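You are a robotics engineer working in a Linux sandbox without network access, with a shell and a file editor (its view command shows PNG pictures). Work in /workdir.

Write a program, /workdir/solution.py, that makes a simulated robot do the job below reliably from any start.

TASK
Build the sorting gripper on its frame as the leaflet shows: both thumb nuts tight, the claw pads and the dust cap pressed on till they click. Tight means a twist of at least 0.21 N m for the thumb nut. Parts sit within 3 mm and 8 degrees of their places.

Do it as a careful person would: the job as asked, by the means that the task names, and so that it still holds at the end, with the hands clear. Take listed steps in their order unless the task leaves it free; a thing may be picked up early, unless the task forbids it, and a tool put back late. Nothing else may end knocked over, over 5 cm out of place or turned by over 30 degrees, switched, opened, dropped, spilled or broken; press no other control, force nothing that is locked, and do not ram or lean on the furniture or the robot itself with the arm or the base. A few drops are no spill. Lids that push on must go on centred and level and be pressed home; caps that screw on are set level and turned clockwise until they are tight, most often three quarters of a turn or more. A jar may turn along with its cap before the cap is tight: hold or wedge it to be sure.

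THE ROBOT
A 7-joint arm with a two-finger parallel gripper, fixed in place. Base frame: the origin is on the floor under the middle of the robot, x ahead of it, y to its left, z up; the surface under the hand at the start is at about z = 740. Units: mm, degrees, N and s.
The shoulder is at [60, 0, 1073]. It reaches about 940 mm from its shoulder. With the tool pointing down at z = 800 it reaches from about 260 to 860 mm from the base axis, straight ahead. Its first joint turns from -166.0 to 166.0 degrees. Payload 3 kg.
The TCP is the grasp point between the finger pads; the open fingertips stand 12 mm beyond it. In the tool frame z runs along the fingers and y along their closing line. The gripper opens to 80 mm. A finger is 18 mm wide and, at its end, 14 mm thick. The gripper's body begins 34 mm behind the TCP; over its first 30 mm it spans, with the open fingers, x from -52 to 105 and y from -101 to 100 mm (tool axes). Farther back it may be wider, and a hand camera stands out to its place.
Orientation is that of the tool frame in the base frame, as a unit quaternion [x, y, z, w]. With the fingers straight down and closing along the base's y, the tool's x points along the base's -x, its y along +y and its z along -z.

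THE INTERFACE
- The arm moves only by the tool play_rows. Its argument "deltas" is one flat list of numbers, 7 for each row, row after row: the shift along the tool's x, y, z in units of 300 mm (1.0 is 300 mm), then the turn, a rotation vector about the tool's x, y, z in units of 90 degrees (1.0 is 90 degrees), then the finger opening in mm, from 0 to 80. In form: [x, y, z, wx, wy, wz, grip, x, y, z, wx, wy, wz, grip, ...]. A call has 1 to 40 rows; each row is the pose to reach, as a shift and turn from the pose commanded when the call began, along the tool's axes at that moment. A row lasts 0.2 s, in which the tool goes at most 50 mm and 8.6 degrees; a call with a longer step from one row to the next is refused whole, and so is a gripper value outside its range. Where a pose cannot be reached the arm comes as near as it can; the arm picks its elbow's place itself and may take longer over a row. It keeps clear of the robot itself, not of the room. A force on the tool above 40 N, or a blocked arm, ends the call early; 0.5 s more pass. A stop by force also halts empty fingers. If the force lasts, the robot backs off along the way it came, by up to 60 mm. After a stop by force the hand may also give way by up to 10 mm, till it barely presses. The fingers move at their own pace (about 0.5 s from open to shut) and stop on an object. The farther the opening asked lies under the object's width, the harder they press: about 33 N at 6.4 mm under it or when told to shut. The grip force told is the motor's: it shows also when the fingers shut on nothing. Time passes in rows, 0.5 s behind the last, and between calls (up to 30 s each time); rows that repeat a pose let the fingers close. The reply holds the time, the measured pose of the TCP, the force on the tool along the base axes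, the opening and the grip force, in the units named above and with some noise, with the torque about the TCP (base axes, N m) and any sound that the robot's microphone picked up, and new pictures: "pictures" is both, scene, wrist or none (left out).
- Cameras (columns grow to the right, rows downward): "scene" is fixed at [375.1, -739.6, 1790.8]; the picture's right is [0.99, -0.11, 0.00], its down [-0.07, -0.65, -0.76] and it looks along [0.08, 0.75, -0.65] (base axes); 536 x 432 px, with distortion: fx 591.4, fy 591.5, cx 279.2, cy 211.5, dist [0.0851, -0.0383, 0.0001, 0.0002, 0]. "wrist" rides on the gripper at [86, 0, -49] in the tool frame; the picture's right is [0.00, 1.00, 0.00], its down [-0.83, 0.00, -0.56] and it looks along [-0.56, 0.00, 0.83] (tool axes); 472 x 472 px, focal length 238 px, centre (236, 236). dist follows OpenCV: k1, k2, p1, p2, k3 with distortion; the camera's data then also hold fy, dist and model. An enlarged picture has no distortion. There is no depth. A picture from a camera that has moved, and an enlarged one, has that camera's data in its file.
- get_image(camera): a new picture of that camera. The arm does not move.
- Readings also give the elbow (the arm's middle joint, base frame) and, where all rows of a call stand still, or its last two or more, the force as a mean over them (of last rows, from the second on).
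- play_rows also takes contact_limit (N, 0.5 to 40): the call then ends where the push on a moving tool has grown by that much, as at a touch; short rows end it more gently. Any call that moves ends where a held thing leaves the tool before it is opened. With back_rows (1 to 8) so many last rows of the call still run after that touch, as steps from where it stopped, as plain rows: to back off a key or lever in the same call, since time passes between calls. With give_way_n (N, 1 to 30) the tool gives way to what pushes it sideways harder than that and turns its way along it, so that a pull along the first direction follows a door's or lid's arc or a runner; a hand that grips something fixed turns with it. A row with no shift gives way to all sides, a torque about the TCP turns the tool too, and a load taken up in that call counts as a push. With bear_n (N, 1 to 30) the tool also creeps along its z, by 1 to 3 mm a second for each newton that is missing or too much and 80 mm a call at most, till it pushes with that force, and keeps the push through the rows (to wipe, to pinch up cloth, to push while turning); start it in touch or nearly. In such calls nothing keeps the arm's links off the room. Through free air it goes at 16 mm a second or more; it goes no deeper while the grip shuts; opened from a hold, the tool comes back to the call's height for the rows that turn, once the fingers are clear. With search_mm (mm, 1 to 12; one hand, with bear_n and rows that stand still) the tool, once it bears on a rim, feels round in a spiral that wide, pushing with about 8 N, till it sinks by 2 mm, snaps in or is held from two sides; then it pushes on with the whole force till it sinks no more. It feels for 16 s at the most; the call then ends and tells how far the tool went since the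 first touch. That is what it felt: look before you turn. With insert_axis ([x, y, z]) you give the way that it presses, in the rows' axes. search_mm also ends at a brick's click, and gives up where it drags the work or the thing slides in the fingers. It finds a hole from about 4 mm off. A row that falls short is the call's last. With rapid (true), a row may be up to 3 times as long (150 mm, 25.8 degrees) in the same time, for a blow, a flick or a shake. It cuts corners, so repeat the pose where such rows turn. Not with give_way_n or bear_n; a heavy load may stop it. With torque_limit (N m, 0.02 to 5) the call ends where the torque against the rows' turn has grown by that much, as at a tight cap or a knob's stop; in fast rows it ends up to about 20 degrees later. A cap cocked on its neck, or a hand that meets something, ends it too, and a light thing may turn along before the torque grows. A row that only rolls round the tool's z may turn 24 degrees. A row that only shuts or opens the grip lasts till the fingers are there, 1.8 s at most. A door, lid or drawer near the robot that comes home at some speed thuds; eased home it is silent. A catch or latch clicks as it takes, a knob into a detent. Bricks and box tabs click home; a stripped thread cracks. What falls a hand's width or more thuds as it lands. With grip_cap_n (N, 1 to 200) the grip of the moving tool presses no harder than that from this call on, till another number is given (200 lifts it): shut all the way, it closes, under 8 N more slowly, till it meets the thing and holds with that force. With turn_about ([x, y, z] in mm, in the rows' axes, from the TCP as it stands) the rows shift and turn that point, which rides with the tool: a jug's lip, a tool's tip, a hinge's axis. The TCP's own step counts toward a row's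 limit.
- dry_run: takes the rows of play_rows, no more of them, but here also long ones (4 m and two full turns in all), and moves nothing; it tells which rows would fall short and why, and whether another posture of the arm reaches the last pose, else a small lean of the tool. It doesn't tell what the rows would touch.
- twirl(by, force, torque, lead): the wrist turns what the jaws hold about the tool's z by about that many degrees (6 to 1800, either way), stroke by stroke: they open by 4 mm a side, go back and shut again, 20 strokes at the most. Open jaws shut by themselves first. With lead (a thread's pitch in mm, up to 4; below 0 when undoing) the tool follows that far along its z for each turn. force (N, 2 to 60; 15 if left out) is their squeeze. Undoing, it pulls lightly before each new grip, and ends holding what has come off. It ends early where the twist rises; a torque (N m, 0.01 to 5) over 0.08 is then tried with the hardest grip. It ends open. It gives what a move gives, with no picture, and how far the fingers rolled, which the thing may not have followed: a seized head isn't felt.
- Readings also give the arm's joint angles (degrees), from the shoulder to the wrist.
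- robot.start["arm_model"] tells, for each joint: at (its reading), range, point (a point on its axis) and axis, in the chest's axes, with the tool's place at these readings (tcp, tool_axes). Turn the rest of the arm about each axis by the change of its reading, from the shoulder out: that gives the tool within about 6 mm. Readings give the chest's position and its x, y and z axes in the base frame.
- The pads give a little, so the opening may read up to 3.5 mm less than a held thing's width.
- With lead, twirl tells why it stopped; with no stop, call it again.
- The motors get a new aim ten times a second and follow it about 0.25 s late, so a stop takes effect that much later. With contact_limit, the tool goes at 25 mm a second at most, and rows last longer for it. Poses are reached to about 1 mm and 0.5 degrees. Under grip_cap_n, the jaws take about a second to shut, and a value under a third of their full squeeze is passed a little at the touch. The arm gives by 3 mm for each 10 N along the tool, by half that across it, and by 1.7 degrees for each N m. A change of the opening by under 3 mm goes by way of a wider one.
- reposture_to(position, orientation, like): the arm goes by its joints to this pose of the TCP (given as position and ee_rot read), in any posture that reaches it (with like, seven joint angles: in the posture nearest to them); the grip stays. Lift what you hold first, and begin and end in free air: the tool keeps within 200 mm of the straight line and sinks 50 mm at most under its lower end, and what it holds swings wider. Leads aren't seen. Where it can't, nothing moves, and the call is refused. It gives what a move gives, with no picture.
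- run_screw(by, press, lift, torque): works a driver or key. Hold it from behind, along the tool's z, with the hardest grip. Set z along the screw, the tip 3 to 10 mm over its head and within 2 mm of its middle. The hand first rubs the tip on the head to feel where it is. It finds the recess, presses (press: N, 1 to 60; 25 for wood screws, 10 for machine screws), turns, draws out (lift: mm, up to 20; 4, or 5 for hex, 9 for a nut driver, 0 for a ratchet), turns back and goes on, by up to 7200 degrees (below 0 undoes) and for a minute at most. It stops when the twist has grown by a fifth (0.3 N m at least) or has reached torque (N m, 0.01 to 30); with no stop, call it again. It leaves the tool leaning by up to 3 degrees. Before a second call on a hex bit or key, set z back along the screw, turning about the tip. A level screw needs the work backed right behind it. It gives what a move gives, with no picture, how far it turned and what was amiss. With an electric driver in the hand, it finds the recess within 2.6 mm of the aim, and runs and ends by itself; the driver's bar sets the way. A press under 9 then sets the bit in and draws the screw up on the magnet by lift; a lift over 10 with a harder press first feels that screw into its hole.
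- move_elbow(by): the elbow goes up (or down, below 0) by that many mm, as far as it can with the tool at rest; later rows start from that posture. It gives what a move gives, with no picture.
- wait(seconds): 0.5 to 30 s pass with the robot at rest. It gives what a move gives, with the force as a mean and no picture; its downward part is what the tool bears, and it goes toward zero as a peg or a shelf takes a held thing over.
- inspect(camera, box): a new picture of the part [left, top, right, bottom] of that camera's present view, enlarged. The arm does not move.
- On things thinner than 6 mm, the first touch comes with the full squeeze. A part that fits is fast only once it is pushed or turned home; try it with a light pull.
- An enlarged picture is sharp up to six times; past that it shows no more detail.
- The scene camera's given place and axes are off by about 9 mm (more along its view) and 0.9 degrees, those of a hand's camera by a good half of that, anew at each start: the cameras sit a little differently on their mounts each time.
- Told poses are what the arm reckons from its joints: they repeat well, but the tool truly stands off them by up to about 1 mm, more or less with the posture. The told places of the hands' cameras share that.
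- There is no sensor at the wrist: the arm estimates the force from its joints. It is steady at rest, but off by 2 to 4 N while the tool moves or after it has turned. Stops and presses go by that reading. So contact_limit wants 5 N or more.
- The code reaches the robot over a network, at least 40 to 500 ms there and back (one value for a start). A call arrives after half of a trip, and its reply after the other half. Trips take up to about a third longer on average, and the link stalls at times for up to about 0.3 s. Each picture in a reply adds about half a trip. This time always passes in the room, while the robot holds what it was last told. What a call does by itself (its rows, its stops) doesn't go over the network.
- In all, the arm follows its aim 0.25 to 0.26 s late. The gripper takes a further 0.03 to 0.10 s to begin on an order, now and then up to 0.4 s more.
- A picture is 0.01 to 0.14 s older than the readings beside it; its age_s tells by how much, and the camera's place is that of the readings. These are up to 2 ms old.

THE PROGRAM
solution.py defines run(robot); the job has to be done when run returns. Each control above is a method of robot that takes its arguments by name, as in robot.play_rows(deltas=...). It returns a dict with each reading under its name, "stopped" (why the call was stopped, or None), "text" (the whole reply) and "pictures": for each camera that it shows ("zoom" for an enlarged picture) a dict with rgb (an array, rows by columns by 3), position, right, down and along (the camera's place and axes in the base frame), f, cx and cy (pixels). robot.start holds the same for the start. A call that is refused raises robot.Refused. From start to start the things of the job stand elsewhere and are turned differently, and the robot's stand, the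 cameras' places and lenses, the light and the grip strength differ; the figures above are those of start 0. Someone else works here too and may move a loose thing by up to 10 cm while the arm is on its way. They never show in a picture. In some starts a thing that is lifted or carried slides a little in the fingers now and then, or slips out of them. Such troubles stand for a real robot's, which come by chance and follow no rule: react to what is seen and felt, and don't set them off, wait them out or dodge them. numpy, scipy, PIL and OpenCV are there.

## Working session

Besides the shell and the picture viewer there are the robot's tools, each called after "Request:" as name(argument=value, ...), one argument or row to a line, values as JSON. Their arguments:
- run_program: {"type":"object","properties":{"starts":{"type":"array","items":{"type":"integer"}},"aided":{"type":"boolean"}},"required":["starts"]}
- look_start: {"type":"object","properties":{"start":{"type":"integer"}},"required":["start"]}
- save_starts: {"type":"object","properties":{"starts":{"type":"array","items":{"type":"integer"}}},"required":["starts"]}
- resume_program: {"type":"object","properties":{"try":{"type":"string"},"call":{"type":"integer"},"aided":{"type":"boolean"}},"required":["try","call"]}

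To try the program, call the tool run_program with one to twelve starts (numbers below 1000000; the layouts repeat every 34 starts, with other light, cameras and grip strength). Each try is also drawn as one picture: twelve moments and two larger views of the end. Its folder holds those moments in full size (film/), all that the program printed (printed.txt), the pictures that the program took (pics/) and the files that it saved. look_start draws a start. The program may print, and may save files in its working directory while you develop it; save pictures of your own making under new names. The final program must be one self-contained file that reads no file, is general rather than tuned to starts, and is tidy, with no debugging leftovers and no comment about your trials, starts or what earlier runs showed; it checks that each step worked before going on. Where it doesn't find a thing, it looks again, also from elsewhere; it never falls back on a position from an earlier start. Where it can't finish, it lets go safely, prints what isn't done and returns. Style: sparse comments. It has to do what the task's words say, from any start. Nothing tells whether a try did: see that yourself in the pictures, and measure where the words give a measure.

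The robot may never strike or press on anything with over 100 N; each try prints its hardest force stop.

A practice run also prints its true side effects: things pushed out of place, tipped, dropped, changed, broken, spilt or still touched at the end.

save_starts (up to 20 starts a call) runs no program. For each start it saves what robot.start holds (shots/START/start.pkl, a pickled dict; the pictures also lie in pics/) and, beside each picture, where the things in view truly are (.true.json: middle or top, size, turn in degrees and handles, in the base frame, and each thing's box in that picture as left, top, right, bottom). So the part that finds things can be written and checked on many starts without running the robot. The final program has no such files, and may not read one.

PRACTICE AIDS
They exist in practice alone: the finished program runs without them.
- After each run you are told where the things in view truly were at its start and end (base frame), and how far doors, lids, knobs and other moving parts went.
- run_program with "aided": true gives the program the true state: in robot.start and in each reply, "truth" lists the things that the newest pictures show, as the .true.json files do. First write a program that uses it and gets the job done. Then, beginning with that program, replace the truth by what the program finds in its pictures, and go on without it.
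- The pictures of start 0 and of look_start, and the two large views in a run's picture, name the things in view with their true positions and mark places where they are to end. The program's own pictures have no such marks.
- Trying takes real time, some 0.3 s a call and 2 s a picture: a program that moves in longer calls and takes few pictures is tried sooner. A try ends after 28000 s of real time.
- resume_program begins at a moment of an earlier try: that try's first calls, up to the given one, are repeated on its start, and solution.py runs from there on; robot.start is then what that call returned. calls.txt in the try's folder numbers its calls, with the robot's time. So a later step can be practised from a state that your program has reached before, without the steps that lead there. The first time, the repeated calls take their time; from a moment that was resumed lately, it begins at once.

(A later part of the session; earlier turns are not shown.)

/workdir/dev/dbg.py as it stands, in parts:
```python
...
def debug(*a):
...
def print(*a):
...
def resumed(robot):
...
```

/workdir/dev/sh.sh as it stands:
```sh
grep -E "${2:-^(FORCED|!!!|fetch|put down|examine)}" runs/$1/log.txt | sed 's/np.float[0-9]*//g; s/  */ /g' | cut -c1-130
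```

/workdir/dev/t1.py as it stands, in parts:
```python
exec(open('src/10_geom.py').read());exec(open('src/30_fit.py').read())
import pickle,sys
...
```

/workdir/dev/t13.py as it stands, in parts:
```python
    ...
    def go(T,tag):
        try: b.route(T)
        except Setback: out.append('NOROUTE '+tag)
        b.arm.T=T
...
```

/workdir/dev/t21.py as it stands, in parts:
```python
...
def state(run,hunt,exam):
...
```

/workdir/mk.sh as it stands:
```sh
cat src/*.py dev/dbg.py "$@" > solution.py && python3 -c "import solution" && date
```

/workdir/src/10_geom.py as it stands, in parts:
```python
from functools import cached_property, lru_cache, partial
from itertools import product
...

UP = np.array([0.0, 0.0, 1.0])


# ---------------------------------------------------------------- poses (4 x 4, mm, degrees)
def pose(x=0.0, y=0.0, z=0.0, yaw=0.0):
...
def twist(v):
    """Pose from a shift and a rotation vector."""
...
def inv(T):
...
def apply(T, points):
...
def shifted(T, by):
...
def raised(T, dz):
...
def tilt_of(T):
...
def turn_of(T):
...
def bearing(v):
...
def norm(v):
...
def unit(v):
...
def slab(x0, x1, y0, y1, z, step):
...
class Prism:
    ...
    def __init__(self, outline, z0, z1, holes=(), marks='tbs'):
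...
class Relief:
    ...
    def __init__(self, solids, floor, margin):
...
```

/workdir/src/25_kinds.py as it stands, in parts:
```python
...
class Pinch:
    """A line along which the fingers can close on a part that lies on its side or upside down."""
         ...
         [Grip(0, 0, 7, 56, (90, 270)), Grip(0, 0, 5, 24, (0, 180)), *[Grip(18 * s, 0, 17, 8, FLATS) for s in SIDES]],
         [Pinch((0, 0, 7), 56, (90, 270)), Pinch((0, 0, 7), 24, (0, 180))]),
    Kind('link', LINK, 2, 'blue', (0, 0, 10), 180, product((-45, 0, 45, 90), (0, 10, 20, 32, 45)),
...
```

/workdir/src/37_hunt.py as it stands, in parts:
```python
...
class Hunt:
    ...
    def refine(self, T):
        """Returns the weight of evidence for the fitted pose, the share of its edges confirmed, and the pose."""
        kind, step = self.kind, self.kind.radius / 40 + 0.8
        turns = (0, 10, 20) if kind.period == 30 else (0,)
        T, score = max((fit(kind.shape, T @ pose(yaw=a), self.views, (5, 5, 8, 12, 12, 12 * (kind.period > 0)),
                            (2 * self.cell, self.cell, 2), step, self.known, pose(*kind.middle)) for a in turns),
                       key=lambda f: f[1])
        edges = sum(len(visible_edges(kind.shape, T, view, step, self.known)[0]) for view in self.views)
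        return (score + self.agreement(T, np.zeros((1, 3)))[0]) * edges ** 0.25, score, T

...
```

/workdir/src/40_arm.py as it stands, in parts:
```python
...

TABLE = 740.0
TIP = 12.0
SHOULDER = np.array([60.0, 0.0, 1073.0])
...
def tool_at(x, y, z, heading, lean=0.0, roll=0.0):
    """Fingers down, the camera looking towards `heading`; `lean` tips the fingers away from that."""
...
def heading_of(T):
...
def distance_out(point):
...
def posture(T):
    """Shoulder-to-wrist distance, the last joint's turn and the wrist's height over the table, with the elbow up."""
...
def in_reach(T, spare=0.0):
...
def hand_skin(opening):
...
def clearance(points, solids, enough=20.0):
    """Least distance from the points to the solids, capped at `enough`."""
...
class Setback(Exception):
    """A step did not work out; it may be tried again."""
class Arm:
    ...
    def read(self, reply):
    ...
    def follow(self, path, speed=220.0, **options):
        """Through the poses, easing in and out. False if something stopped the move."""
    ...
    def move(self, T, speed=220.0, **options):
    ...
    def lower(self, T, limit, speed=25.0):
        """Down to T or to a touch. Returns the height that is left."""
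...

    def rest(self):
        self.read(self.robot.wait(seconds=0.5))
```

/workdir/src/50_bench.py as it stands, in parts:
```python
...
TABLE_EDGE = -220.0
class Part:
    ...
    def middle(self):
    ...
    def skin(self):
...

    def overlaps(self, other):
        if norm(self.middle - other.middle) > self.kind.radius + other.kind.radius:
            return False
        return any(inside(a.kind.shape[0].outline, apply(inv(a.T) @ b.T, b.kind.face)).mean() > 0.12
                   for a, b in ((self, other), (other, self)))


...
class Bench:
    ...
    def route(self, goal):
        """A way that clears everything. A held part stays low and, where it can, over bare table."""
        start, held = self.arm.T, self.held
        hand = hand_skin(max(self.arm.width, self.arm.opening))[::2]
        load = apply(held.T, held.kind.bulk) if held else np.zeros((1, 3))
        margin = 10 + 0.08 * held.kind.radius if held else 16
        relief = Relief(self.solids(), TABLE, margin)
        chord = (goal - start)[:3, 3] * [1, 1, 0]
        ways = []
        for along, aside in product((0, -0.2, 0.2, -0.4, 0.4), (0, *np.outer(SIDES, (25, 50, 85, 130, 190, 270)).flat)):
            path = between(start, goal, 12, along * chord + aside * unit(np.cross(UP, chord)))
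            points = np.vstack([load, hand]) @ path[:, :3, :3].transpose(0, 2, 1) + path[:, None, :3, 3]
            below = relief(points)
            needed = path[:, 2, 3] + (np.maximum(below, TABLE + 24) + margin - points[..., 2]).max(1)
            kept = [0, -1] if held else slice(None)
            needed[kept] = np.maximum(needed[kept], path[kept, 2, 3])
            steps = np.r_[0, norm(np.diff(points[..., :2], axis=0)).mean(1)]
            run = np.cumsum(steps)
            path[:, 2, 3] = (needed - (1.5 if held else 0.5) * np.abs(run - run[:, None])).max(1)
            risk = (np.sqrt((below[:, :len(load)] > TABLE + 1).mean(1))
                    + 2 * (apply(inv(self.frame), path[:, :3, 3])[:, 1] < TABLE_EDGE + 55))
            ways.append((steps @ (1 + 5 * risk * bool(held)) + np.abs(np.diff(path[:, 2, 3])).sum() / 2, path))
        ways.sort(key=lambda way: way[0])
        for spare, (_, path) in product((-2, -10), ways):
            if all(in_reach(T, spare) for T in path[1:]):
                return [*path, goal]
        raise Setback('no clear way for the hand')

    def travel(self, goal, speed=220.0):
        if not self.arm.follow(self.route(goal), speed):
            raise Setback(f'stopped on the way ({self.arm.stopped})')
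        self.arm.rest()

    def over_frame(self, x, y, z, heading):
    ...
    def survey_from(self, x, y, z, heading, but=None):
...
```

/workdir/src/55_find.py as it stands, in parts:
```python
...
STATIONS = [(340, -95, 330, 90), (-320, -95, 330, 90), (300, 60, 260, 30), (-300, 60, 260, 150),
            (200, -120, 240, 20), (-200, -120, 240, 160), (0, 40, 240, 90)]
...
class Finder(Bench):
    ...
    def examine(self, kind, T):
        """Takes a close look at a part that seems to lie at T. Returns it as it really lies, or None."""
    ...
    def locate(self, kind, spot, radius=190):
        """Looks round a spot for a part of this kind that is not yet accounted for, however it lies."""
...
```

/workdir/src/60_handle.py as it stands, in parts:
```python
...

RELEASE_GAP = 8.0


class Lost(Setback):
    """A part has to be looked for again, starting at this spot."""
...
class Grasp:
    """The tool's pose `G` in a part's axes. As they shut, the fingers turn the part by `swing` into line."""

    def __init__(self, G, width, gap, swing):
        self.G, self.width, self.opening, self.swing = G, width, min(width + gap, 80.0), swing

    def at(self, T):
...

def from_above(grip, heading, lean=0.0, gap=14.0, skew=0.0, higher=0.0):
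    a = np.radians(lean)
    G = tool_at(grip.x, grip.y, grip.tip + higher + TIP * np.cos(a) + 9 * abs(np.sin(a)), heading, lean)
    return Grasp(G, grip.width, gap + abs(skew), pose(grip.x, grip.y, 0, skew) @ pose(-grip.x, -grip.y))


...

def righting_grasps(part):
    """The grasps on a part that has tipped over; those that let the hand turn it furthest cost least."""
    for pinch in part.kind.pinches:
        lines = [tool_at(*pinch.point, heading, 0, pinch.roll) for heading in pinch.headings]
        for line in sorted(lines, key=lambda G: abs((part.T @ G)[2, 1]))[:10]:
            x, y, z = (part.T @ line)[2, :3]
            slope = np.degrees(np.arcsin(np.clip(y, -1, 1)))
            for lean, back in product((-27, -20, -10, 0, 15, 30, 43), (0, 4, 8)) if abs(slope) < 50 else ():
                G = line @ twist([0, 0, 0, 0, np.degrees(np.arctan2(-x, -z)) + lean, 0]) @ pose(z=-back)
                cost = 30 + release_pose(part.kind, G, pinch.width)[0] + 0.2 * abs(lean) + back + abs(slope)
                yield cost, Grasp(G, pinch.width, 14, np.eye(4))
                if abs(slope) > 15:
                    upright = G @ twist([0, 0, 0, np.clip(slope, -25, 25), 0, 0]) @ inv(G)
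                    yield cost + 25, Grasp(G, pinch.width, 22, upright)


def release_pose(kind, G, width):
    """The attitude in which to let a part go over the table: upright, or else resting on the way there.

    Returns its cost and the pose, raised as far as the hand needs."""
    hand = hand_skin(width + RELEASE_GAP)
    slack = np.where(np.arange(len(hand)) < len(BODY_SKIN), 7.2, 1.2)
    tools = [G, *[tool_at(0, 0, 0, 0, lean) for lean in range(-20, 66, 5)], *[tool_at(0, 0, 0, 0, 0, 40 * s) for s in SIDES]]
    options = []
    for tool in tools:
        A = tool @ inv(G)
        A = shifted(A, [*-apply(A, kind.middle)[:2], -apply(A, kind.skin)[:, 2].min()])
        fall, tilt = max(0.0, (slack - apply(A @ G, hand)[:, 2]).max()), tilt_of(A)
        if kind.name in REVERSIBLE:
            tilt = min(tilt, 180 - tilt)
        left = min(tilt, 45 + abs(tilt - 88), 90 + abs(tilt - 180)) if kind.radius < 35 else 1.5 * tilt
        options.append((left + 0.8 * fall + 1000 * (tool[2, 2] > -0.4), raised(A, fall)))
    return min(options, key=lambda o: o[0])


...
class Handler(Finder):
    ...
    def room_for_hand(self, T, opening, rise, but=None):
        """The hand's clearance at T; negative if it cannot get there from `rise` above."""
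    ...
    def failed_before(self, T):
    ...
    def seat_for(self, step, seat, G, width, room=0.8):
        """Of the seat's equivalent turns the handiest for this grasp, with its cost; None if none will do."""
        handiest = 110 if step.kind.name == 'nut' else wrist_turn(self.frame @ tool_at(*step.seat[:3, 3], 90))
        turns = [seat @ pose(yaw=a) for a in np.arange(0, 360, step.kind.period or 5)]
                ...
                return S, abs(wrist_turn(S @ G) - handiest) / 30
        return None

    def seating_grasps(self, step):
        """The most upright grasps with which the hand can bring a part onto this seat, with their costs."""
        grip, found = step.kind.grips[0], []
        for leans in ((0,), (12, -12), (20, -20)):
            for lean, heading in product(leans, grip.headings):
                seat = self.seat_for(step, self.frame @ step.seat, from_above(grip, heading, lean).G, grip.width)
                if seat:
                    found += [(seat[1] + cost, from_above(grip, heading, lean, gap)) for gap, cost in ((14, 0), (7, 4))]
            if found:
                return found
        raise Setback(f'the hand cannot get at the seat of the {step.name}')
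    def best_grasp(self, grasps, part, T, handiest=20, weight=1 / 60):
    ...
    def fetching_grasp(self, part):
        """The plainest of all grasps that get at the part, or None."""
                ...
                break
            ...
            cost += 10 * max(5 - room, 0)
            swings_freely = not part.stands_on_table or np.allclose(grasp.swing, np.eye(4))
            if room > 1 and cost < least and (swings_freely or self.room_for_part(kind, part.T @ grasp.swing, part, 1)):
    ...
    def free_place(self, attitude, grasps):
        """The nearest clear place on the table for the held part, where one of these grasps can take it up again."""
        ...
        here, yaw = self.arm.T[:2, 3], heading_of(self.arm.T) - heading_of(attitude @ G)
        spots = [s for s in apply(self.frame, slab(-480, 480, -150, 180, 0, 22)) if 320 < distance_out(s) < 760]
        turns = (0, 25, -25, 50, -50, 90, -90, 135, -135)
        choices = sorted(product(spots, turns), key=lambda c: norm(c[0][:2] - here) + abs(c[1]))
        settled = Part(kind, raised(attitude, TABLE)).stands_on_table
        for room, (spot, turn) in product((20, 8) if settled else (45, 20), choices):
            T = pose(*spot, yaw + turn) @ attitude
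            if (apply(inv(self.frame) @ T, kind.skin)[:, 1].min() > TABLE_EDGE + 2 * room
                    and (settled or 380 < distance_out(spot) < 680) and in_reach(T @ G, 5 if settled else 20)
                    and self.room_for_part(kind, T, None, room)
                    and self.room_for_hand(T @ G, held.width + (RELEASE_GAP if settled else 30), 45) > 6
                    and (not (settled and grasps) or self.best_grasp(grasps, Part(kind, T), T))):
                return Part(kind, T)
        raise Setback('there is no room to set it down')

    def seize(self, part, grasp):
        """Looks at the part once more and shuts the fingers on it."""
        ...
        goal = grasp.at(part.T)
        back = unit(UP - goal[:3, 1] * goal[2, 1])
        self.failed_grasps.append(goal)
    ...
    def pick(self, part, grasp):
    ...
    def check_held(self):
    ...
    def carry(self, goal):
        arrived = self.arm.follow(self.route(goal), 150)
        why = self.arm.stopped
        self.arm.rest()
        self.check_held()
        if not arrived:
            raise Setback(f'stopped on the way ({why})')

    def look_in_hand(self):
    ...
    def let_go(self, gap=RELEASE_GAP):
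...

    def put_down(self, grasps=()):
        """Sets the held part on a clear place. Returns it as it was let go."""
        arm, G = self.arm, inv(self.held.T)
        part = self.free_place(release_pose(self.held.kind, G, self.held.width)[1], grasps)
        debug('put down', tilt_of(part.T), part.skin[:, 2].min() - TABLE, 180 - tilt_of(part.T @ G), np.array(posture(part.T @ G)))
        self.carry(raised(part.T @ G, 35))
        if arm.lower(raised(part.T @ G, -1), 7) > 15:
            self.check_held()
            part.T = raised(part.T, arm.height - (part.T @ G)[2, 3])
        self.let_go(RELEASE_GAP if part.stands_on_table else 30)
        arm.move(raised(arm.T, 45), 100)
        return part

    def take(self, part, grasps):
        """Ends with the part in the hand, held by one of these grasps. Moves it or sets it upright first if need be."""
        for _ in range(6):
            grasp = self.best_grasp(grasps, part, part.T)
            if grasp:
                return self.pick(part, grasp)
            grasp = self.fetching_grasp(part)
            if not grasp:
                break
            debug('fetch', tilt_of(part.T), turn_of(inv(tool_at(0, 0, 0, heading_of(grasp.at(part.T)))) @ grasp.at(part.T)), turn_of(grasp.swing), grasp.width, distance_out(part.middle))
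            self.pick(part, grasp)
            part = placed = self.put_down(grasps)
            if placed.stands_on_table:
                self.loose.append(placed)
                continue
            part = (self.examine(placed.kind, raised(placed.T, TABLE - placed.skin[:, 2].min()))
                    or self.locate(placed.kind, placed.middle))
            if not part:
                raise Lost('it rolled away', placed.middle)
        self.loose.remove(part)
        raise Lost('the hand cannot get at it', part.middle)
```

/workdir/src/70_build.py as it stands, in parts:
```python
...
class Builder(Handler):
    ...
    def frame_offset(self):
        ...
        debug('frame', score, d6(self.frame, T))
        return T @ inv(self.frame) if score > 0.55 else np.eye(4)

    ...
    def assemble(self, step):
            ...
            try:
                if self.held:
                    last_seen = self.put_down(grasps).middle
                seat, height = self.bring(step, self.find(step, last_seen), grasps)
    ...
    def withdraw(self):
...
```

View /workdir/pics/a.png

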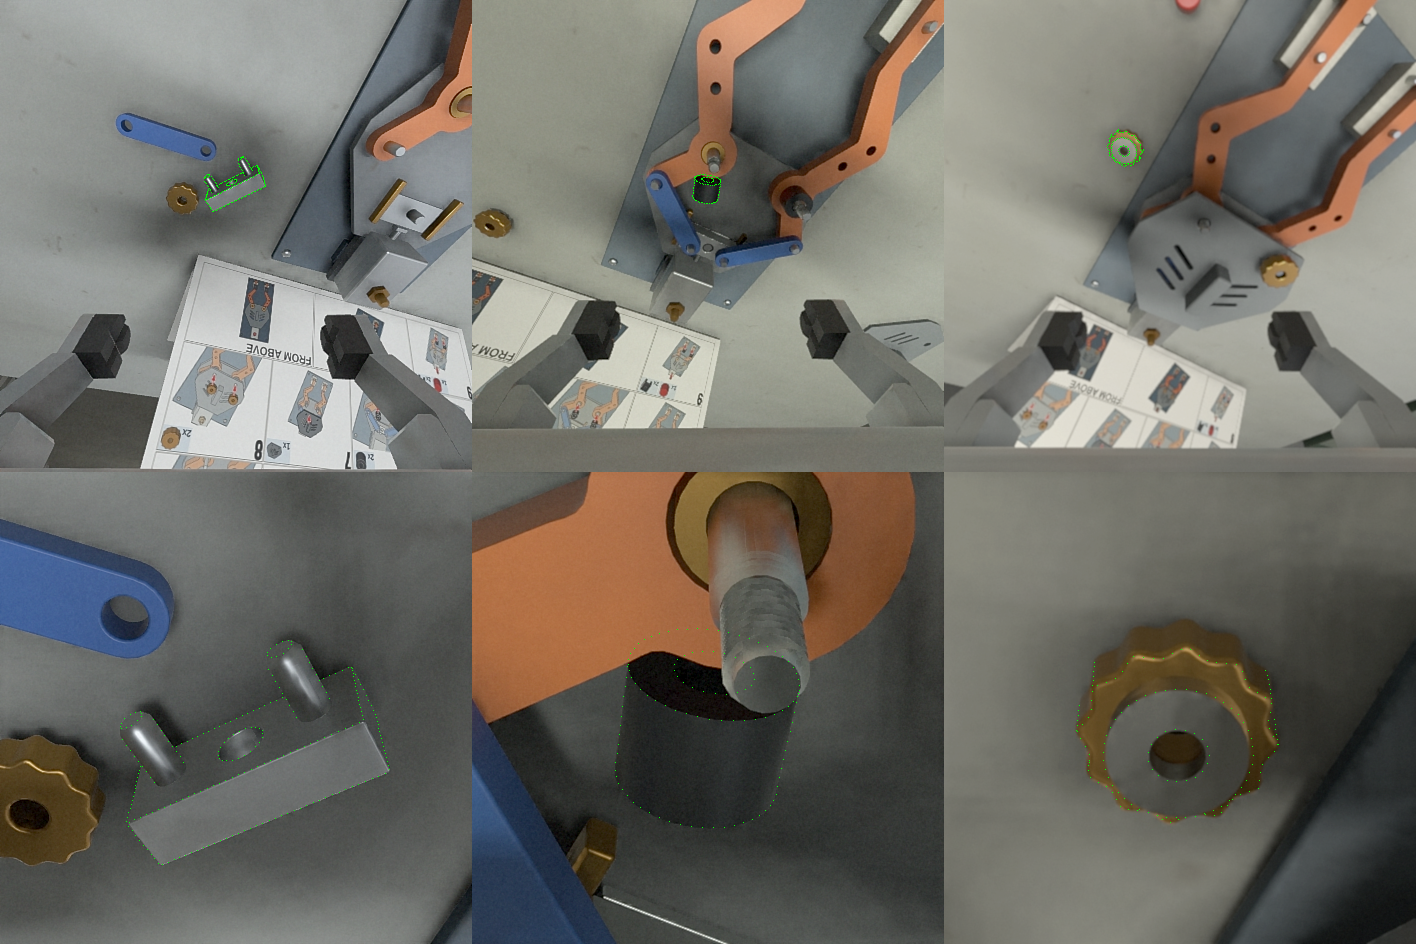

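```bash
cd /workdir && cp -r src src_v2 && python3 - <<'EOF'
import re
def sub(f,a,b,n=1):
    s=open(f).read(); assert s.count(a)>=1,(f,a); open(f,'w').write(s.replace(a,b) if n==0 else s.replace(a,b,n))
H='src/60_handle.py'
s=open(H).read()
a=s.index('def righting_grasps'); b=s.index('def release_pose')
s=s[:a]+'''def righting_grasps(part):
    """The grasps on a part that has tipped over; those that let the hand turn it furthest cost least."""
    floor = max(part.skin[:, 2].min(), TABLE) + 2.8
    for pinch in part.kind.pinches:
        lines = [part.T @ tool_at(*pinch.point, heading, 0, pinch.roll) for heading in pinch.headings]
        lines = sorted((line for line in lines if abs(line[2, 1]) < 0.75), key=lambda line: abs(line[2, 1]))
        lines = [line for n, line in enumerate(lines) if n < 10 or abs(line[2, 1]) < 0.1]
        for line, lean in product(lines, (-27, -20, -10, 0, 15, 30, 43)):
            x, y, z = line[2, :3]
            slope, back = np.degrees(np.arcsin(y)), way_out(line)
            T = line @ twist([0, 0, 0, 0, np.degrees(np.arctan2(-x, -z)) + lean, 0])
            deepest = min((line[2, 3] - abs(y) * (pinch.width / 2 + 20) - floor) / back[2], overhang(lean))
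            for depth in np.arange(deepest, 1.5, -4):
                G = inv(part.T) @ shifted(T, (overhang(lean) - depth) * back)
                cost = 30 + release_pose(part.kind, G, pinch.width)[0] + 0.2 * abs(lean) + 2 * max(9 - depth, 0) + abs(slope)
                yield cost, Grasp(G, pinch.width, 14)
                yield cost + 8, Grasp(G, pinch.width, 7)
                if abs(slope) > 15:
                    yield cost + 25, Grasp(G, pinch.width, 22, G @ twist([0, 0, 0, np.clip(slope, -25, 25), 0, 0]) @ inv(G))


'''+s[b:]
open(H,'w').write(s)
sub(H,'''    def __init__(self, G, width, gap, swing):
        self.G, self.width, self.opening, self.swing = G, width, min(width + gap, 80.0), swing
''','''    def __init__(self, G, width, gap, swing=np.eye(4)):
        self.G, self.width, self.opening, self.swing = G, width, min(width + gap, 80.0), swing
        self.square = np.allclose(swing, np.eye(4))
''')
sub(H,'''def from_above(grip, heading, lean=0.0, gap=14.0, skew=0.0, higher=0.0):
    a = np.radians(lean)
    G = tool_at(grip.x, grip.y, grip.tip + higher + TIP * np.cos(a) + 9 * abs(np.sin(a)), heading, lean)
''','''def overhang(lean):
    """How far the leaning fingers reach below the TCP."""
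    return TIP * np.cos(np.radians(lean)) + 9 * abs(np.sin(np.radians(lean)))


def way_out(T):
    """The most nearly upward direction that runs along the finger pads."""
    return unit(UP - T[:3, 1] * T[2, 1])


def from_above(grip, heading, lean=0.0, gap=14.0, skew=0.0, higher=0.0):
    G = tool_at(grip.x, grip.y, grip.tip + higher + overhang(lean), heading, lean)
''')
sub(H,"min(tilt, 45 + abs(tilt - 88), 90 + abs(tilt - 180))","min(tilt, 75 + abs(tilt - 88), 150 + abs(tilt - 180))")
sub(H,"swings_freely = not part.stands_on_table or np.allclose(grasp.swing, np.eye(4))","swings_freely = grasp.square or not part.stands_on_table")
sub(H,"back = unit(UP - goal[:3, 1] * goal[2, 1])","back = way_out(goal)")
sub(H,'''                    and (settled or 380 < distance_out(spot) < 680) and in_reach(T @ G, 5 if settled else 20)
''','''                    and (settled or posture(T @ G)[0] > 400) and in_reach(T @ G, 5 if settled else 30)
''')
sub(H,'''self.best_grasp(grasps, Part(kind, T), T))):
                return Part(kind, T)
        raise Setback('there is no room to set it down')
''','''self.best_grasp(grasps, Part(kind, T), T))
                    and self.route(raised(T @ G, 35))):
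                return Part(kind, T)
        return None
''')
sub(H,'''        spots = [s for s in apply(self.frame, slab(-480, 480, -150, 180, 0, 22)) if 320 < distance_out(s) < 760]
        turns = (0, 25, -25, 50, -50, 90, -90, 135, -135)
        choices = sorted(product(spots, turns), key=lambda c: norm(c[0][:2] - here) + abs(c[1]))
        settled = Part(kind, raised(attitude, TABLE)).stands_on_table
''','''        settled = Part(kind, raised(attitude, TABLE)).stands_on_table
        near, far = (320, 760) if settled else (400, 660)
        spots = [s for s in apply(self.frame, slab(-480, 480, -150, 180, 0, 22)) if near < distance_out(s) < far]
        turns = (0, 25, -25, 50, -50, 90, -90, 135, -135, 180)
        choices = sorted(product(spots, turns), key=lambda c: norm(c[0][:2] - here) + abs(c[1]))
''')
sub(H,'''        arrived = self.arm.follow(self.route(goal), 150)
        why = self.arm.stopped
        self.arm.rest()
        self.check_held()
        if not arrived:
            raise Setback(f'stopped on the way ({why})')
''','''        try:
            self.travel(goal, 150)
        finally:
            self.check_held()
''')
s=open(H).read()
a=s.index('    def put_down')
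s=s[:a]+'''    def put_down(self, grasps=()):
        """Sets the held part on a clear place, or else on what is below it. Returns it as it was let go."""
        arm, kind, G = self.arm, self.held.kind, inv(self.held.T)
        part = self.free_place(release_pose(kind, G, self.held.width)[1], grasps)
        if part:
            self.carry(raised(part.T @ G, 35))
        else:
            part = Part(kind, arm.T @ self.held.T).on_table()
        debug('put down', tilt_of(part.T), part.skin[:, 2].min() - TABLE, 180 - tilt_of(part.T @ G), np.array(posture(part.T @ G)))
        if arm.lower(raised(part.T @ G, -1), 7) > 15:
            self.check_held()
            part.T = raised(part.T, arm.height - (part.T @ G)[2, 3])
        self.let_go(RELEASE_GAP if part.stands_on_table else 30)
        arm.move(raised(arm.T, 45), 100)
        return part

    def pushes(self, part):
        """The ways in which the shut fingers can push a part aside, each with the room that it gains."""
        solids, bulk = self.solids(part), apply(part.T, part.kind.bulk)
        low, top = bulk[:, 2].min(), bulk[:, 2].max()
        for angle in range(0, 360, 20):
            way = pose(yaw=angle)[:3, 0]
            if (apply(inv(self.frame), part.middle + 3 * NUDGE * way)[1] < TABLE_EDGE + 30
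                    or not all(clearance(bulk + 2 * UP + share * NUDGE * way, solids, 1) for share in (0.3, 0.6, 1))):
                continue
            gain = sum(clearance([part.middle + NUDGE * way + z * UP], solids, 60) for z in (5, 20, 45))
            for depth, turn, lean in product((min(10, top - low - 3), 4), (0, 90, 180, 270), (0, 25, -25)):
                T = tool_at(*part.middle[:2], top - depth + overhang(lean), angle + turn, lean)
                while clearance(apply(T, hand_skin(0)), [part.solid], 2) < 2:
                    T = shifted(T, -2 * way)
                stroke = [shifted(T, share * (NUDGE + 3) * way) for share in (0, 0.5, 1)]
                if not self.failed_before(T) and all(self.room_for_hand(S, 0, 45, part) > 1.5 or self.room_for_hand(S, 0, 45, part) > 1.5 for S in stroke):
                    yield gain, stroke
                    break

    def nudge(self, part):
        """Pushes a part that the fingers cannot get round. Returns it as it should lie then."""
        arm = self.arm
        _, stroke = max(self.pushes(part), key=lambda push: push[0], default=(0, None))
        if stroke:
            debug('nudge', apply(inv(self.frame), stroke[0][:3, 3]), apply(inv(self.frame), stroke[-1][:3, 3]), 180 - tilt_of(stroke[0]))
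            self.failed_grasps.append(stroke[0])
            arm.opening = 0.0
            self.travel(raised(stroke[0], 45))
        self.loose.remove(part)
        if not stroke:
            raise Lost('the hand cannot get at it', part.middle)
        if arm.lower(stroke[0], 8) < 2:
            arm.move(stroke[-1], 15, contact_limit=8)
        moved = (arm.T - stroke[0])[:3, 3] * [1, 1, 0]
        arm.follow([shifted(arm.T, -2 * unit(moved)), raised(arm.T, 50)], 60)
        return Part(part.kind, shifted(part.T, moved))

    def take(self, part, grasps):
        """Ends with the part in the hand, held by one of these grasps. Moves it or sets it upright first if need be."""
        for _ in range(6):
            grasp = self.best_grasp(grasps, part, part.T)
            if grasp:
                return self.pick(part, grasp)
            grasp = self.fetching_grasp(part)
            if grasp:
                debug('fetch', tilt_of(part.T), turn_of(inv(tool_at(0, 0, 0, heading_of(grasp.at(part.T)))) @ grasp.at(part.T)), turn_of(grasp.swing), grasp.width, distance_out(part.middle))
                self.pick(part, grasp)
            moved = self.put_down(grasps) if grasp else self.nudge(part)
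            self.arm.raise_elbow()
            if grasp and grasp.square and moved.stands_on_table:
                part = moved
                self.loose.append(part)
                continue
            part = self.examine(moved.kind, (moved.on_table() if grasp else moved).T) or self.locate(moved.kind, moved.middle)
            if not part:
                raise Lost('it rolled away', moved.middle)
        raise Setback('it could not be got into the hand')
'''
s=s.replace("self.room_for_hand(S, 0, 45, part) > 1.5 or self.room_for_hand(S, 0, 45, part) > 1.5","self.room_for_hand(S, 0, 45, part) > 1.5")
s=s.replace("RELEASE_GAP = 8.0\n","RELEASE_GAP = 8.0\nNUDGE = 20.0\n")
open(H,'w').write(s)
B='src/50_bench.py'
sub(B,'''    def overlaps(self, other):''','''    def on_table(self):
        return Part(self.kind, raised(self.T, TABLE - self.skin[:, 2].min()))

    def overlaps(self, other):''')
sub(B,'''        raise Setback('no clear way for the hand')

    def travel(self, goal, speed=220.0):
        if not self.arm.follow(self.route(goal), speed):
            raise Setback(f'stopped on the way ({self.arm.stopped})')
        self.arm.rest()
''','''        return None

    def travel(self, goal, speed=220.0):
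        path = self.route(goal)
        if not path:
            raise Setback('there is no clear way for the hand')
        self.arm.follow(path, speed)
        stopped = self.arm.stopped
        self.arm.rest()
        if stopped:
            raise Setback(f'stopped on the way ({stopped})')
''')
sub(B,'"""A way that clears everything. A held','"""A way that clears everything, or None. A held')
sub('src/40_arm.py','''    def rest(self):''','''    def raise_elbow(self):
        """The elbow sags sideways over many moves, which costs reach."""
        if abs(self.reply['joint angles'][2]) > 35 and distance_out(self.T[:3, 3]) > 430:
            with suppress(self.robot.Refused):
                self.read(self.robot.move_elbow(by=200))
                debug('elbow', self.reply['joint angles'])

    def rest(self):''')
sub('src/10_geom.py','from functools','from contextlib import suppress\nfrom functools')
sub('src/10_geom.py','UP = np.array([0.0, 0.0, 1.0])\n','UP = np.array([0.0, 0.0, 1.0])\nTABLE = 740.0\n')
sub('src/40_arm.py','TABLE = 740.0\n','')
sub('src/70_build.py','''            try:
                if self.held:''','''            try:
                self.arm.raise_elbow()
                if self.held:''')
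sub('src/37_hunt.py','''        edges = sum(len(''','''        if apply(T, kind.skin)[:, 2].min() < TABLE - 4 - kind.radius / 20:
            return 0.0, 0.0, T
        edges = sum(len(''')
sub('src/25_kinds.py',"[Pinch((0, 0, 7), 56, (90, 270)), Pinch((0, 0, 7), 24, (0, 180))]),","[Pinch((0, 0, 7), 56, (90, 270)), Pinch((0, 0, 7), 24, (0, 180)), Pinch((0, 0, 7), 14, (0, 180), 90)]),")
EOF
python3 - <<'EOF'
import os;os.chdir('/workdir')
__name__='x';exec(open('dev/t21.py').read())
for p_ in (tool_at(0,0,0,0,0,90),tool_at(0,0,0,180,0,90)): print(p_[:3,1])
for a in (('020_start24','k133_hunt.pkl','k136_examine.pkl'),('020_start31','k092_hunt.pkl','k095_examine.pkl'),('020_start11','k098_hunt.pkl','k101_examine.pkl')):
    b,p,v,v2=state(*a);t=time.time()
    g=b.fetching_grasp(p);print(p.kind.name,round(time.time()-t,1))
    if g:
        T=g.at(p.T);c,A=release_pose(p.kind,g.G,g.width)
        print(' grasp',g.width,g.opening,turn_of(inv(tool_at(0,0,0,heading_of(T)))@T),heading_of(inv(b.frame)@T),b.room_for_hand(T,g.opening,45,p),apply(T,hand_skin(g.opening))[:,2].min()-TABLE,c,tilt_of(A))
    t=time.time()
    print([(round(x[0]),round(bearing((inv(b.frame)@(x[1][-1]-x[1][0]))[:3,3]))) for x in b.pushes(p)],round(time.time()-t,1))
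EOF
```

```text
[ 0.  0. -1.]
[-0. -0. -1.]
yoke 0.5
 grasp 14 28 [ -0.3 -10.    0. ] 46.23410133165305 4.872421108813342 6.794704708718882 67.82884847308472 49.99999999999998
[(107, 90), (124, 110), (142, 130), (156, 150), (156, 170), (151, -170), (144, -150), (132, -130), (118, -110), (79, -30)] 1.7
spacer 1.3
[(41, 35), (40, 55)] 5.4
nut 1.1
 grasp 31 45 [ -0.89 -27.    -0.  ] 161.07058413981198 6.5859923282279675 2.9083954240699086 88.19382411177858 100.53505219613595
[(144, 45), (127, 65), (108, 85), (90, 105), (75, 125), (97, -115), (113, -95), (130, -75), (154, -35), (159, -15), (160, 5), (157, 25)] 5.3
```

```bash
cd /workdir && cat > dev/ed.py <<'EOF'
def sub(f,a,b):
    f={'G':'10_geom','K':'20_kit','N':'25_kinds','F':'30_fit','S':'35_search','U':'37_hunt','A':'40_arm','B':'50_bench','D':'55_find','H':'60_handle','L':'70_build'}.get(f,f)
    f=f if '/' in f else f'/workdir/src/{f}.py'
    s=open(f).read(); assert s.count(a)==1,(f,s.count(a),a); open(f,'w').write(s.replace(a,b))
EOF
python3 - <<'EOF'
import os;os.chdir('/workdir');exec(open('dev/ed.py').read())
sub('H','''            for depth, turn, lean in product((min(10, top - low - 3), 4), (0, 90, 180, 270), (0, 25, -25)):
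                T = tool_at(*part.middle[:2], top - depth + overhang(lean), angle + turn, lean)
                while clearance(apply(T, hand_skin(0)), [part.solid], 2) < 2:
''','''            for depth, lean, turn in product((min(10, top - low - 3), 4, 1.5), (0, 25, -25), (0, 90, 180, 270)):
                T = tool_at(*(part.middle if depth > 2 else crown)[:2], top - depth + overhang(lean), angle + turn, lean)
                while depth > 2 and clearance(apply(T, fingers), [part.solid], 2) < 2:
''')
sub('H','''        for angle in range(0, 360, 20):
''','''        crown, fingers = bulk[bulk[:, 2] > top - 1.5].mean(0), hand_skin(0)
        for angle in range(0, 360, 20):
''')
sub('H','can push a part aside, each','can push a part aside or drag it by its top, each')
__name__='x';exec(open('dev/t21.py').read())
b,p,v,v2=state('020_start31','k092_hunt.pkl','k095_examine.pkl')
t=time.time()
print([(round(x[0]),round(bearing((inv(b.frame)@(x[1][-1]-x[1][0]))[:3,3])),round(x[1][0][2,3]-TABLE)) for x in b.pushes(p)],round(time.time()-t,1))
EOF
sed -i 's/        try: b.route(T)/        if not b.route(T): out.append("NOROUTE "+tag)/; /except Setback: out.append/d' dev/t13.py
cat > dev/m9.py <<'EOF'
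def run(robot):
    b,steps=resumed(robot)
    try:
        for st in STATIONS[:2]: b.survey_from(*st)
        for s in steps[:COUNT]:
            if s is steps[0]:
                f=b.find;first=[1]
                def g(step,last=None):
                    if first: first.pop();last=apply(F,SPOT)
                    return f(step,last)
                b.find=g
            b.assemble(s)
    except Setback as e: print('Stopped',e)
    b.withdraw()
EOF
python3 dev/mkstate.py runs/020_start31 'right spacer' 1; echo "SPOT=(20,20,0);COUNT=1" >> dev/st.py; sh mk.sh dev/st.py dev/m9.py
```

```text
[(76, 135, 58), (87, 155, 58), (84, 175, 58), (75, -165, 58), (62, -145, 58), (41, 35, 50), (40, 55, 58)] 3.4
['303 597.6 s play_rows']
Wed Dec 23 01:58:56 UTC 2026
```

Request:
resume_program(
  try="020_start31",
  call=303,
  aided=true,
)

```text
start 31: the program ran to its end; ended at 891 s after 140 calls; force stops 0; side effects: none; picture: runs/021_start31/film.png
truly, at the start (base frame, mm): flanged bush middle [758.0, -402.0, 749.0], turned 109.0 degrees; left claw middle [662.0, 23.0, 755.0], turned 139.0 degrees; drive link middle [464.0, -679.0, 745.0], turned 49.0 degrees; post spacer middle [789.0, -330.0, 749.0], turned 96.0 degrees; flanged bush middle [577.0, -555.0, 749.0], turned 50.0 degrees; right claw middle [425.0, -450.0, 755.0], turned -138.0 degrees; drive link middle [405.0, -527.0, 745.0], turned 139.0 degrees; post spacer middle [729.0, -207.0, 749.0], turned -151.0 degrees; drive yoke middle [204.0, -743.0, 755.0], turned 97.0 degrees; cover plate middle [924.0, -159.0, 754.0], turned 138.0 degrees; claw pad middle [275.0, -460.0, 749.0], turned 20.0 degrees; thumb nut middle [515.0, -604.0, 748.0], turned -166.0 degrees; claw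 pad middle [346.0, -601.0, 749.0], turned -57.0 degrees; thumb nut middle [302.0, -309.0, 748.0], turned -1.0 degrees; dust cap middle [199.0, -466.0, 748.0], turned -13.0 degrees
truly, at the end (base frame, mm): left claw middle [527.0, -242.0, 784.0], turned -135.0 degrees; drive link middle [547.0, -397.0, 788.0], turned -176.0 degrees; post spacer middle [506.0, -350.0, 792.0], turned -93.0 degrees; right claw middle [455.0, -315.0, 784.0], turned -135.0 degrees; drive link middle [609.0, -334.0, 788.0], turned 86.0 degrees; post spacer middle [562.0, -294.0, 792.0], turned 160.0 degrees; drive yoke middle [594.0, -382.0, 784.0], turned 44.0 degrees; cover plate middle [924.0, -159.0, 754.0], turned 138.0 degrees; claw pad middle [275.0, -460.0, 749.0], turned 20.0 degrees; thumb nut middle [515.0, -604.0, 748.0], turned -166.0 degrees; claw pad middle [346.0, -601.0, 749.0], turned -57.0 degrees; thumb nut middle [302.0, -309.0, 748.0], turned -1.0 degrees; dust cap middle [199.0, -466.0, 748.0], turned -13.0 degrees
```

```bash
cd /workdir && sh dev/sh.sh 021_start31 '^(FORCED|!!!|fetch|put down|examine|=====|nudge|elbow|placed|   ~)'; python3 dev/mkstate.py runs/020_start11 'right nut' 1; echo "SPOT=(100,0,0);COUNT=1" >> dev/st.py; sh mk.sh dev/st.py dev/m9.py
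```

```text
===== right spacer 631.2 [4.0, 14.2, -7.0, 99.8, 2.0, 65.9, 40.9]
examine [((6.76), 0.85, 90), ((6.74), 0.84, 90)] [29.5 30.96 36.26]
nudge [28.93 38.76 58.19] [ 8.13 48.57 58.19] 0.0
examine [((7.21), 0.81, 90), ((7.18), 0.81, 90)] [ 8.25 40.52 36.25]
fetch 89.82 [ 0.18 15. 0. ] [0. 0. 0.] 17.5 611.29
put down 50.0 27.95 40.0 [446.34 158.91 184.29]
examine [((1.24), 0.06, 51), ((1.65), 0.07, 52), ((1.28), 0.06, 58)] [158.88 48.71 12.63]
examine [((7.37), 0.83, 90), ((7.37), 0.84, 90)] [140.46 85.52 10.58]
fetch 89.71 [ -0. -27. 0.] [0. 0. 0.] 23 649.38
put down 12.71 6.21 50.0 [516.78 -78.3 165.48]
examine [(0.0, 0.0, 22), ((7.41), 0.84, 0)] [156.7 73.5 8.51]
placed 0.9 [-0.09 -0.37 -0.32 0.26 0.07 2.13]
['573 1109.8 s play_rows']
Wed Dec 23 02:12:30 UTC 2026
```

```bash
cd /workdir && python3 - <<'EOF'
exec(open('dev/ed.py').read())
sub('H',"left = min(tilt, 75 + abs(tilt - 88), 150 + abs(tilt - 180)) if kind.radius < 35 else 1.5 * tilt",
"""resting = min(75 + abs(tilt - 88), 150 + abs(tilt - 180))
        left = min(max(tilt, 2 * tilt - 35), resting) if kind.radius < 35 else 1.5 * tilt""")
EOF
sh mk.sh dev/st.py dev/m9.py
```

```text
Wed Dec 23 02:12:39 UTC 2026
```

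Request:
resume_program(
  try="020_start11",
  call=573,
  aided=true,
)

```text
start 11: the program ran to its end; ended at 1402 s after 157 calls; force stops 0; side effects: none; picture: runs/022_start11/film.png
truly, at the start (base frame, mm): flanged bush middle [86.0, 529.0, 749.0], turned 61.0 degrees; left claw middle [211.0, 653.0, 755.0], turned 122.0 degrees; drive link middle [746.0, 361.0, 745.0], turned 151.0 degrees; post spacer middle [57.0, 697.0, 749.0], turned -142.0 degrees; flanged bush middle [426.0, 271.0, 749.0], turned 117.0 degrees; right claw middle [556.0, 458.0, 755.0], turned 135.0 degrees; drive link middle [594.0, 86.0, 745.0], turned -115.0 degrees; post spacer middle [-50.0, 683.0, 749.0], turned -39.0 degrees; drive yoke middle [553.0, 593.0, 755.0], turned 142.0 degrees; cover plate middle [-7.0, 818.0, 754.0], turned -123.0 degrees; claw pad middle [621.0, 214.0, 749.0], turned -82.0 degrees; thumb nut middle [610.0, 368.0, 748.0], turned 46.0 degrees; claw pad middle [389.0, 223.0, 749.0], turned -39.0 degrees; thumb nut middle [413.0, 343.0, 748.0], turned -10.0 degrees; dust cap middle [333.0, 361.0, 748.0], turned -72.0 degrees
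truly, at the end (base frame, mm): left claw middle [242.0, 528.0, 784.0], turned -45.0 degrees; drive link middle [335.0, 609.0, 788.0], turned 176.0 degrees; post spacer middle [293.0, 562.0, 792.0], turned 98.0 degrees; right claw middle [315.0, 454.0, 784.0], turned -45.0 degrees; drive link middle [397.0, 546.0, 788.0], turned -86.0 degrees; post spacer middle [349.0, 506.0, 792.0], turned -22.0 degrees; drive yoke middle [382.0, 594.0, 784.0], turned 134.0 degrees; cover plate middle [359.0, 572.0, 815.0], turned -45.0 degrees; claw pad middle [621.0, 214.0, 749.0], turned -82.0 degrees; thumb nut middle [350.0, 506.0, 815.0], turned 167.0 degrees; claw pad middle [389.0, 223.0, 749.0], turned -39.0 degrees; thumb nut middle [293.0, 562.0, 815.0], turned 78.0 degrees; dust cap middle [333.0, 361.0, 748.0], turned -72.0 degrees
```

```bash
cd /workdir; sh dev/sh.sh 022_start11 '^(FORCED|!!!|fetch|put down|examine|=====|nudge|elbow|placed|   ~)'
```

```text
===== right nut 1123.9 [67.7, 30.2, 32.8, 81.5, -16.9, 73.2, 56.7]
examine [((3.93), 0.71, 1), ((5.26), 0.68, 177)] [121.63 0.31 8.32]
fetch 177.13 [ -1.71 -26.99 0. ] [0. 0. 0.] 31 567.68
put down 100.65 0.0 50.0 [549.23 42.21 201.74]
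 ~ 1191.8 ['stopped in row 8: touch'] [-1.2, -0.2, -0.6]
examine [((3.59), 0.32, 101), ((6.32), 0.71, 90)] [240.18 -40.82 15.87]
fetch 89.52 [ 0.74 -27. 0. ] [0. 0. 0.] 31 524.66
put down 12.52 6.21 50.0 [537.45 44.41 199.96]
examine [((4.22), 0.42, 26), ((6.7), 0.79, 1)] [236.83 -45.88 8.4 ]
 ~ 1274.9 ['stopped in row 4: touch'] [-1.0, 0.2, 0.2]
 ~ 1276.1 ['stopped in row 3: touch'] [-0.4, -0.8, 0.7]
 ~ 1282.2 ['the tool went since the first touch: [-1.6, -0.9, -4.4]', 'stopped in row 5: it sank and bears again, or is held from 
placed 0.87 [ 1.19 2.25 -0.06 -0.11 -0.85 2.22]
```

```bash
cd /workdir && grep -E "^(frame|hand|in |search|pull|placed|table|grip)" runs/022_start11/log.txt | tail -9 | cut -c1-150; grep -hE "^frame" runs/020_*/log.txt runs/019*/log.txt | sed 's/[][]/ /g' | awk '{printf "%s:%.1f,%.1f,%.1f ", $2,$3,$4,$5}'
```

```text
grip 30.9 27.8 [-0.01 -0.13  0.32 -0.16  0.07 -0.19]
table 0.87 1.0 [-0.04  0.22  0.    0.    0.    0.51]
grip 30.7 28.2 [ 0.47 -0.55  0.3   0.15 -0.05 -0.24]
hand 0.92 [ 0.43 -0.06 -0.59  0.42  0.   -0.14] 30.7
frame 0.69 [0.11 1.44 1.6  0.   0.   0.08]
in [  0.35   0.2  -11.49   0.19  -0.12   0.14]
search [-1.25  0.96 -7.08  0.19 -0.12  0.02]
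pull 0.1 [0.3, 1.7, -5.3]
placed 0.87 [ 1.19  2.25 -0.06 -0.11 -0.85  2.22]
0.74:0.1,-0.2,0.1 0.74:0.3,-0.2,0.3 0.75:-0.3,0.2,0.5 0.73:-0.2,-0.3,0.2 0.7:0.2,0.1,0.2 0.65:0.1,0.2,0.4 0.75:0.2,0.0,0.4 0.7:0.1,-0.1,-0.0 0.69:0.0,-0.2,0.6 0.74:0.0,0.2,0.3 0.68:-0.2,0.2,0.6 0.8:0.1,-0.3,0.2 0.81:0.1,-0.5,0.3 0.76:-0.2,-0.2,0.3 0.82:0.1,-0.1,0.2 0.83:0.0,0.1,0.1 0.78:0.1,-0.2,0.1 0.78:-0.1,-0.1,0.4 0.82:0.3,-0.3,0.3 0.77:0.2,-0.1,-0.0 0.73:0.2,-0.0,0.2 0.8:0.3,-0.3,0.6 0.8:0.2,0.0,0.0 0.78:0.1,-0.1,0.0 0.79:0.3,-0.8,0.2 0.75:0.2,0.2,0.1 0.74:0.1,-0.2,0.4 0.76:0.6,-0.1,0.1 0.76:-0.1,0.1,0.1 0.78:0.8,-0.3,0.5 0.75:0.4,0.0,-0.1 0.72:0.1,-0.3,-0.2 0.82:0.5,-0.0,0.6 0.72:-0.5,0.1,0.4 0.77:-0.2,-0.8,0.3 0.75:-1.0,0.4,0.6 0.8:-0.3,-0.4,0.3 0.8:-0.2,0.1,0.3 0.83:-0.2,-0.4,0.2 0.84:-0.3,-0.1,0.3 0.81:0.0,0.1,0.3 0.81:0.1,-0.2,-0.1 0.78:-0.2,0.1,0.6 0.8:-0.0,-0.1,0.3 0.79:0.3,-0.3,0.3 
```

```bash
cd /workdir && python3 - <<'EOF'
exec(open('dev/ed.py').read())
sub('L',"return T @ inv(self.frame) if score > 0.55 else np.eye(4)","return T @ inv(self.frame) if score > 0.55 and norm((T - self.frame)[:3, 3]) < 1.6 else np.eye(4)")
EOF
sh mk.sh dev/m8.py
```

```text
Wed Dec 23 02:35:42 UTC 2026
```

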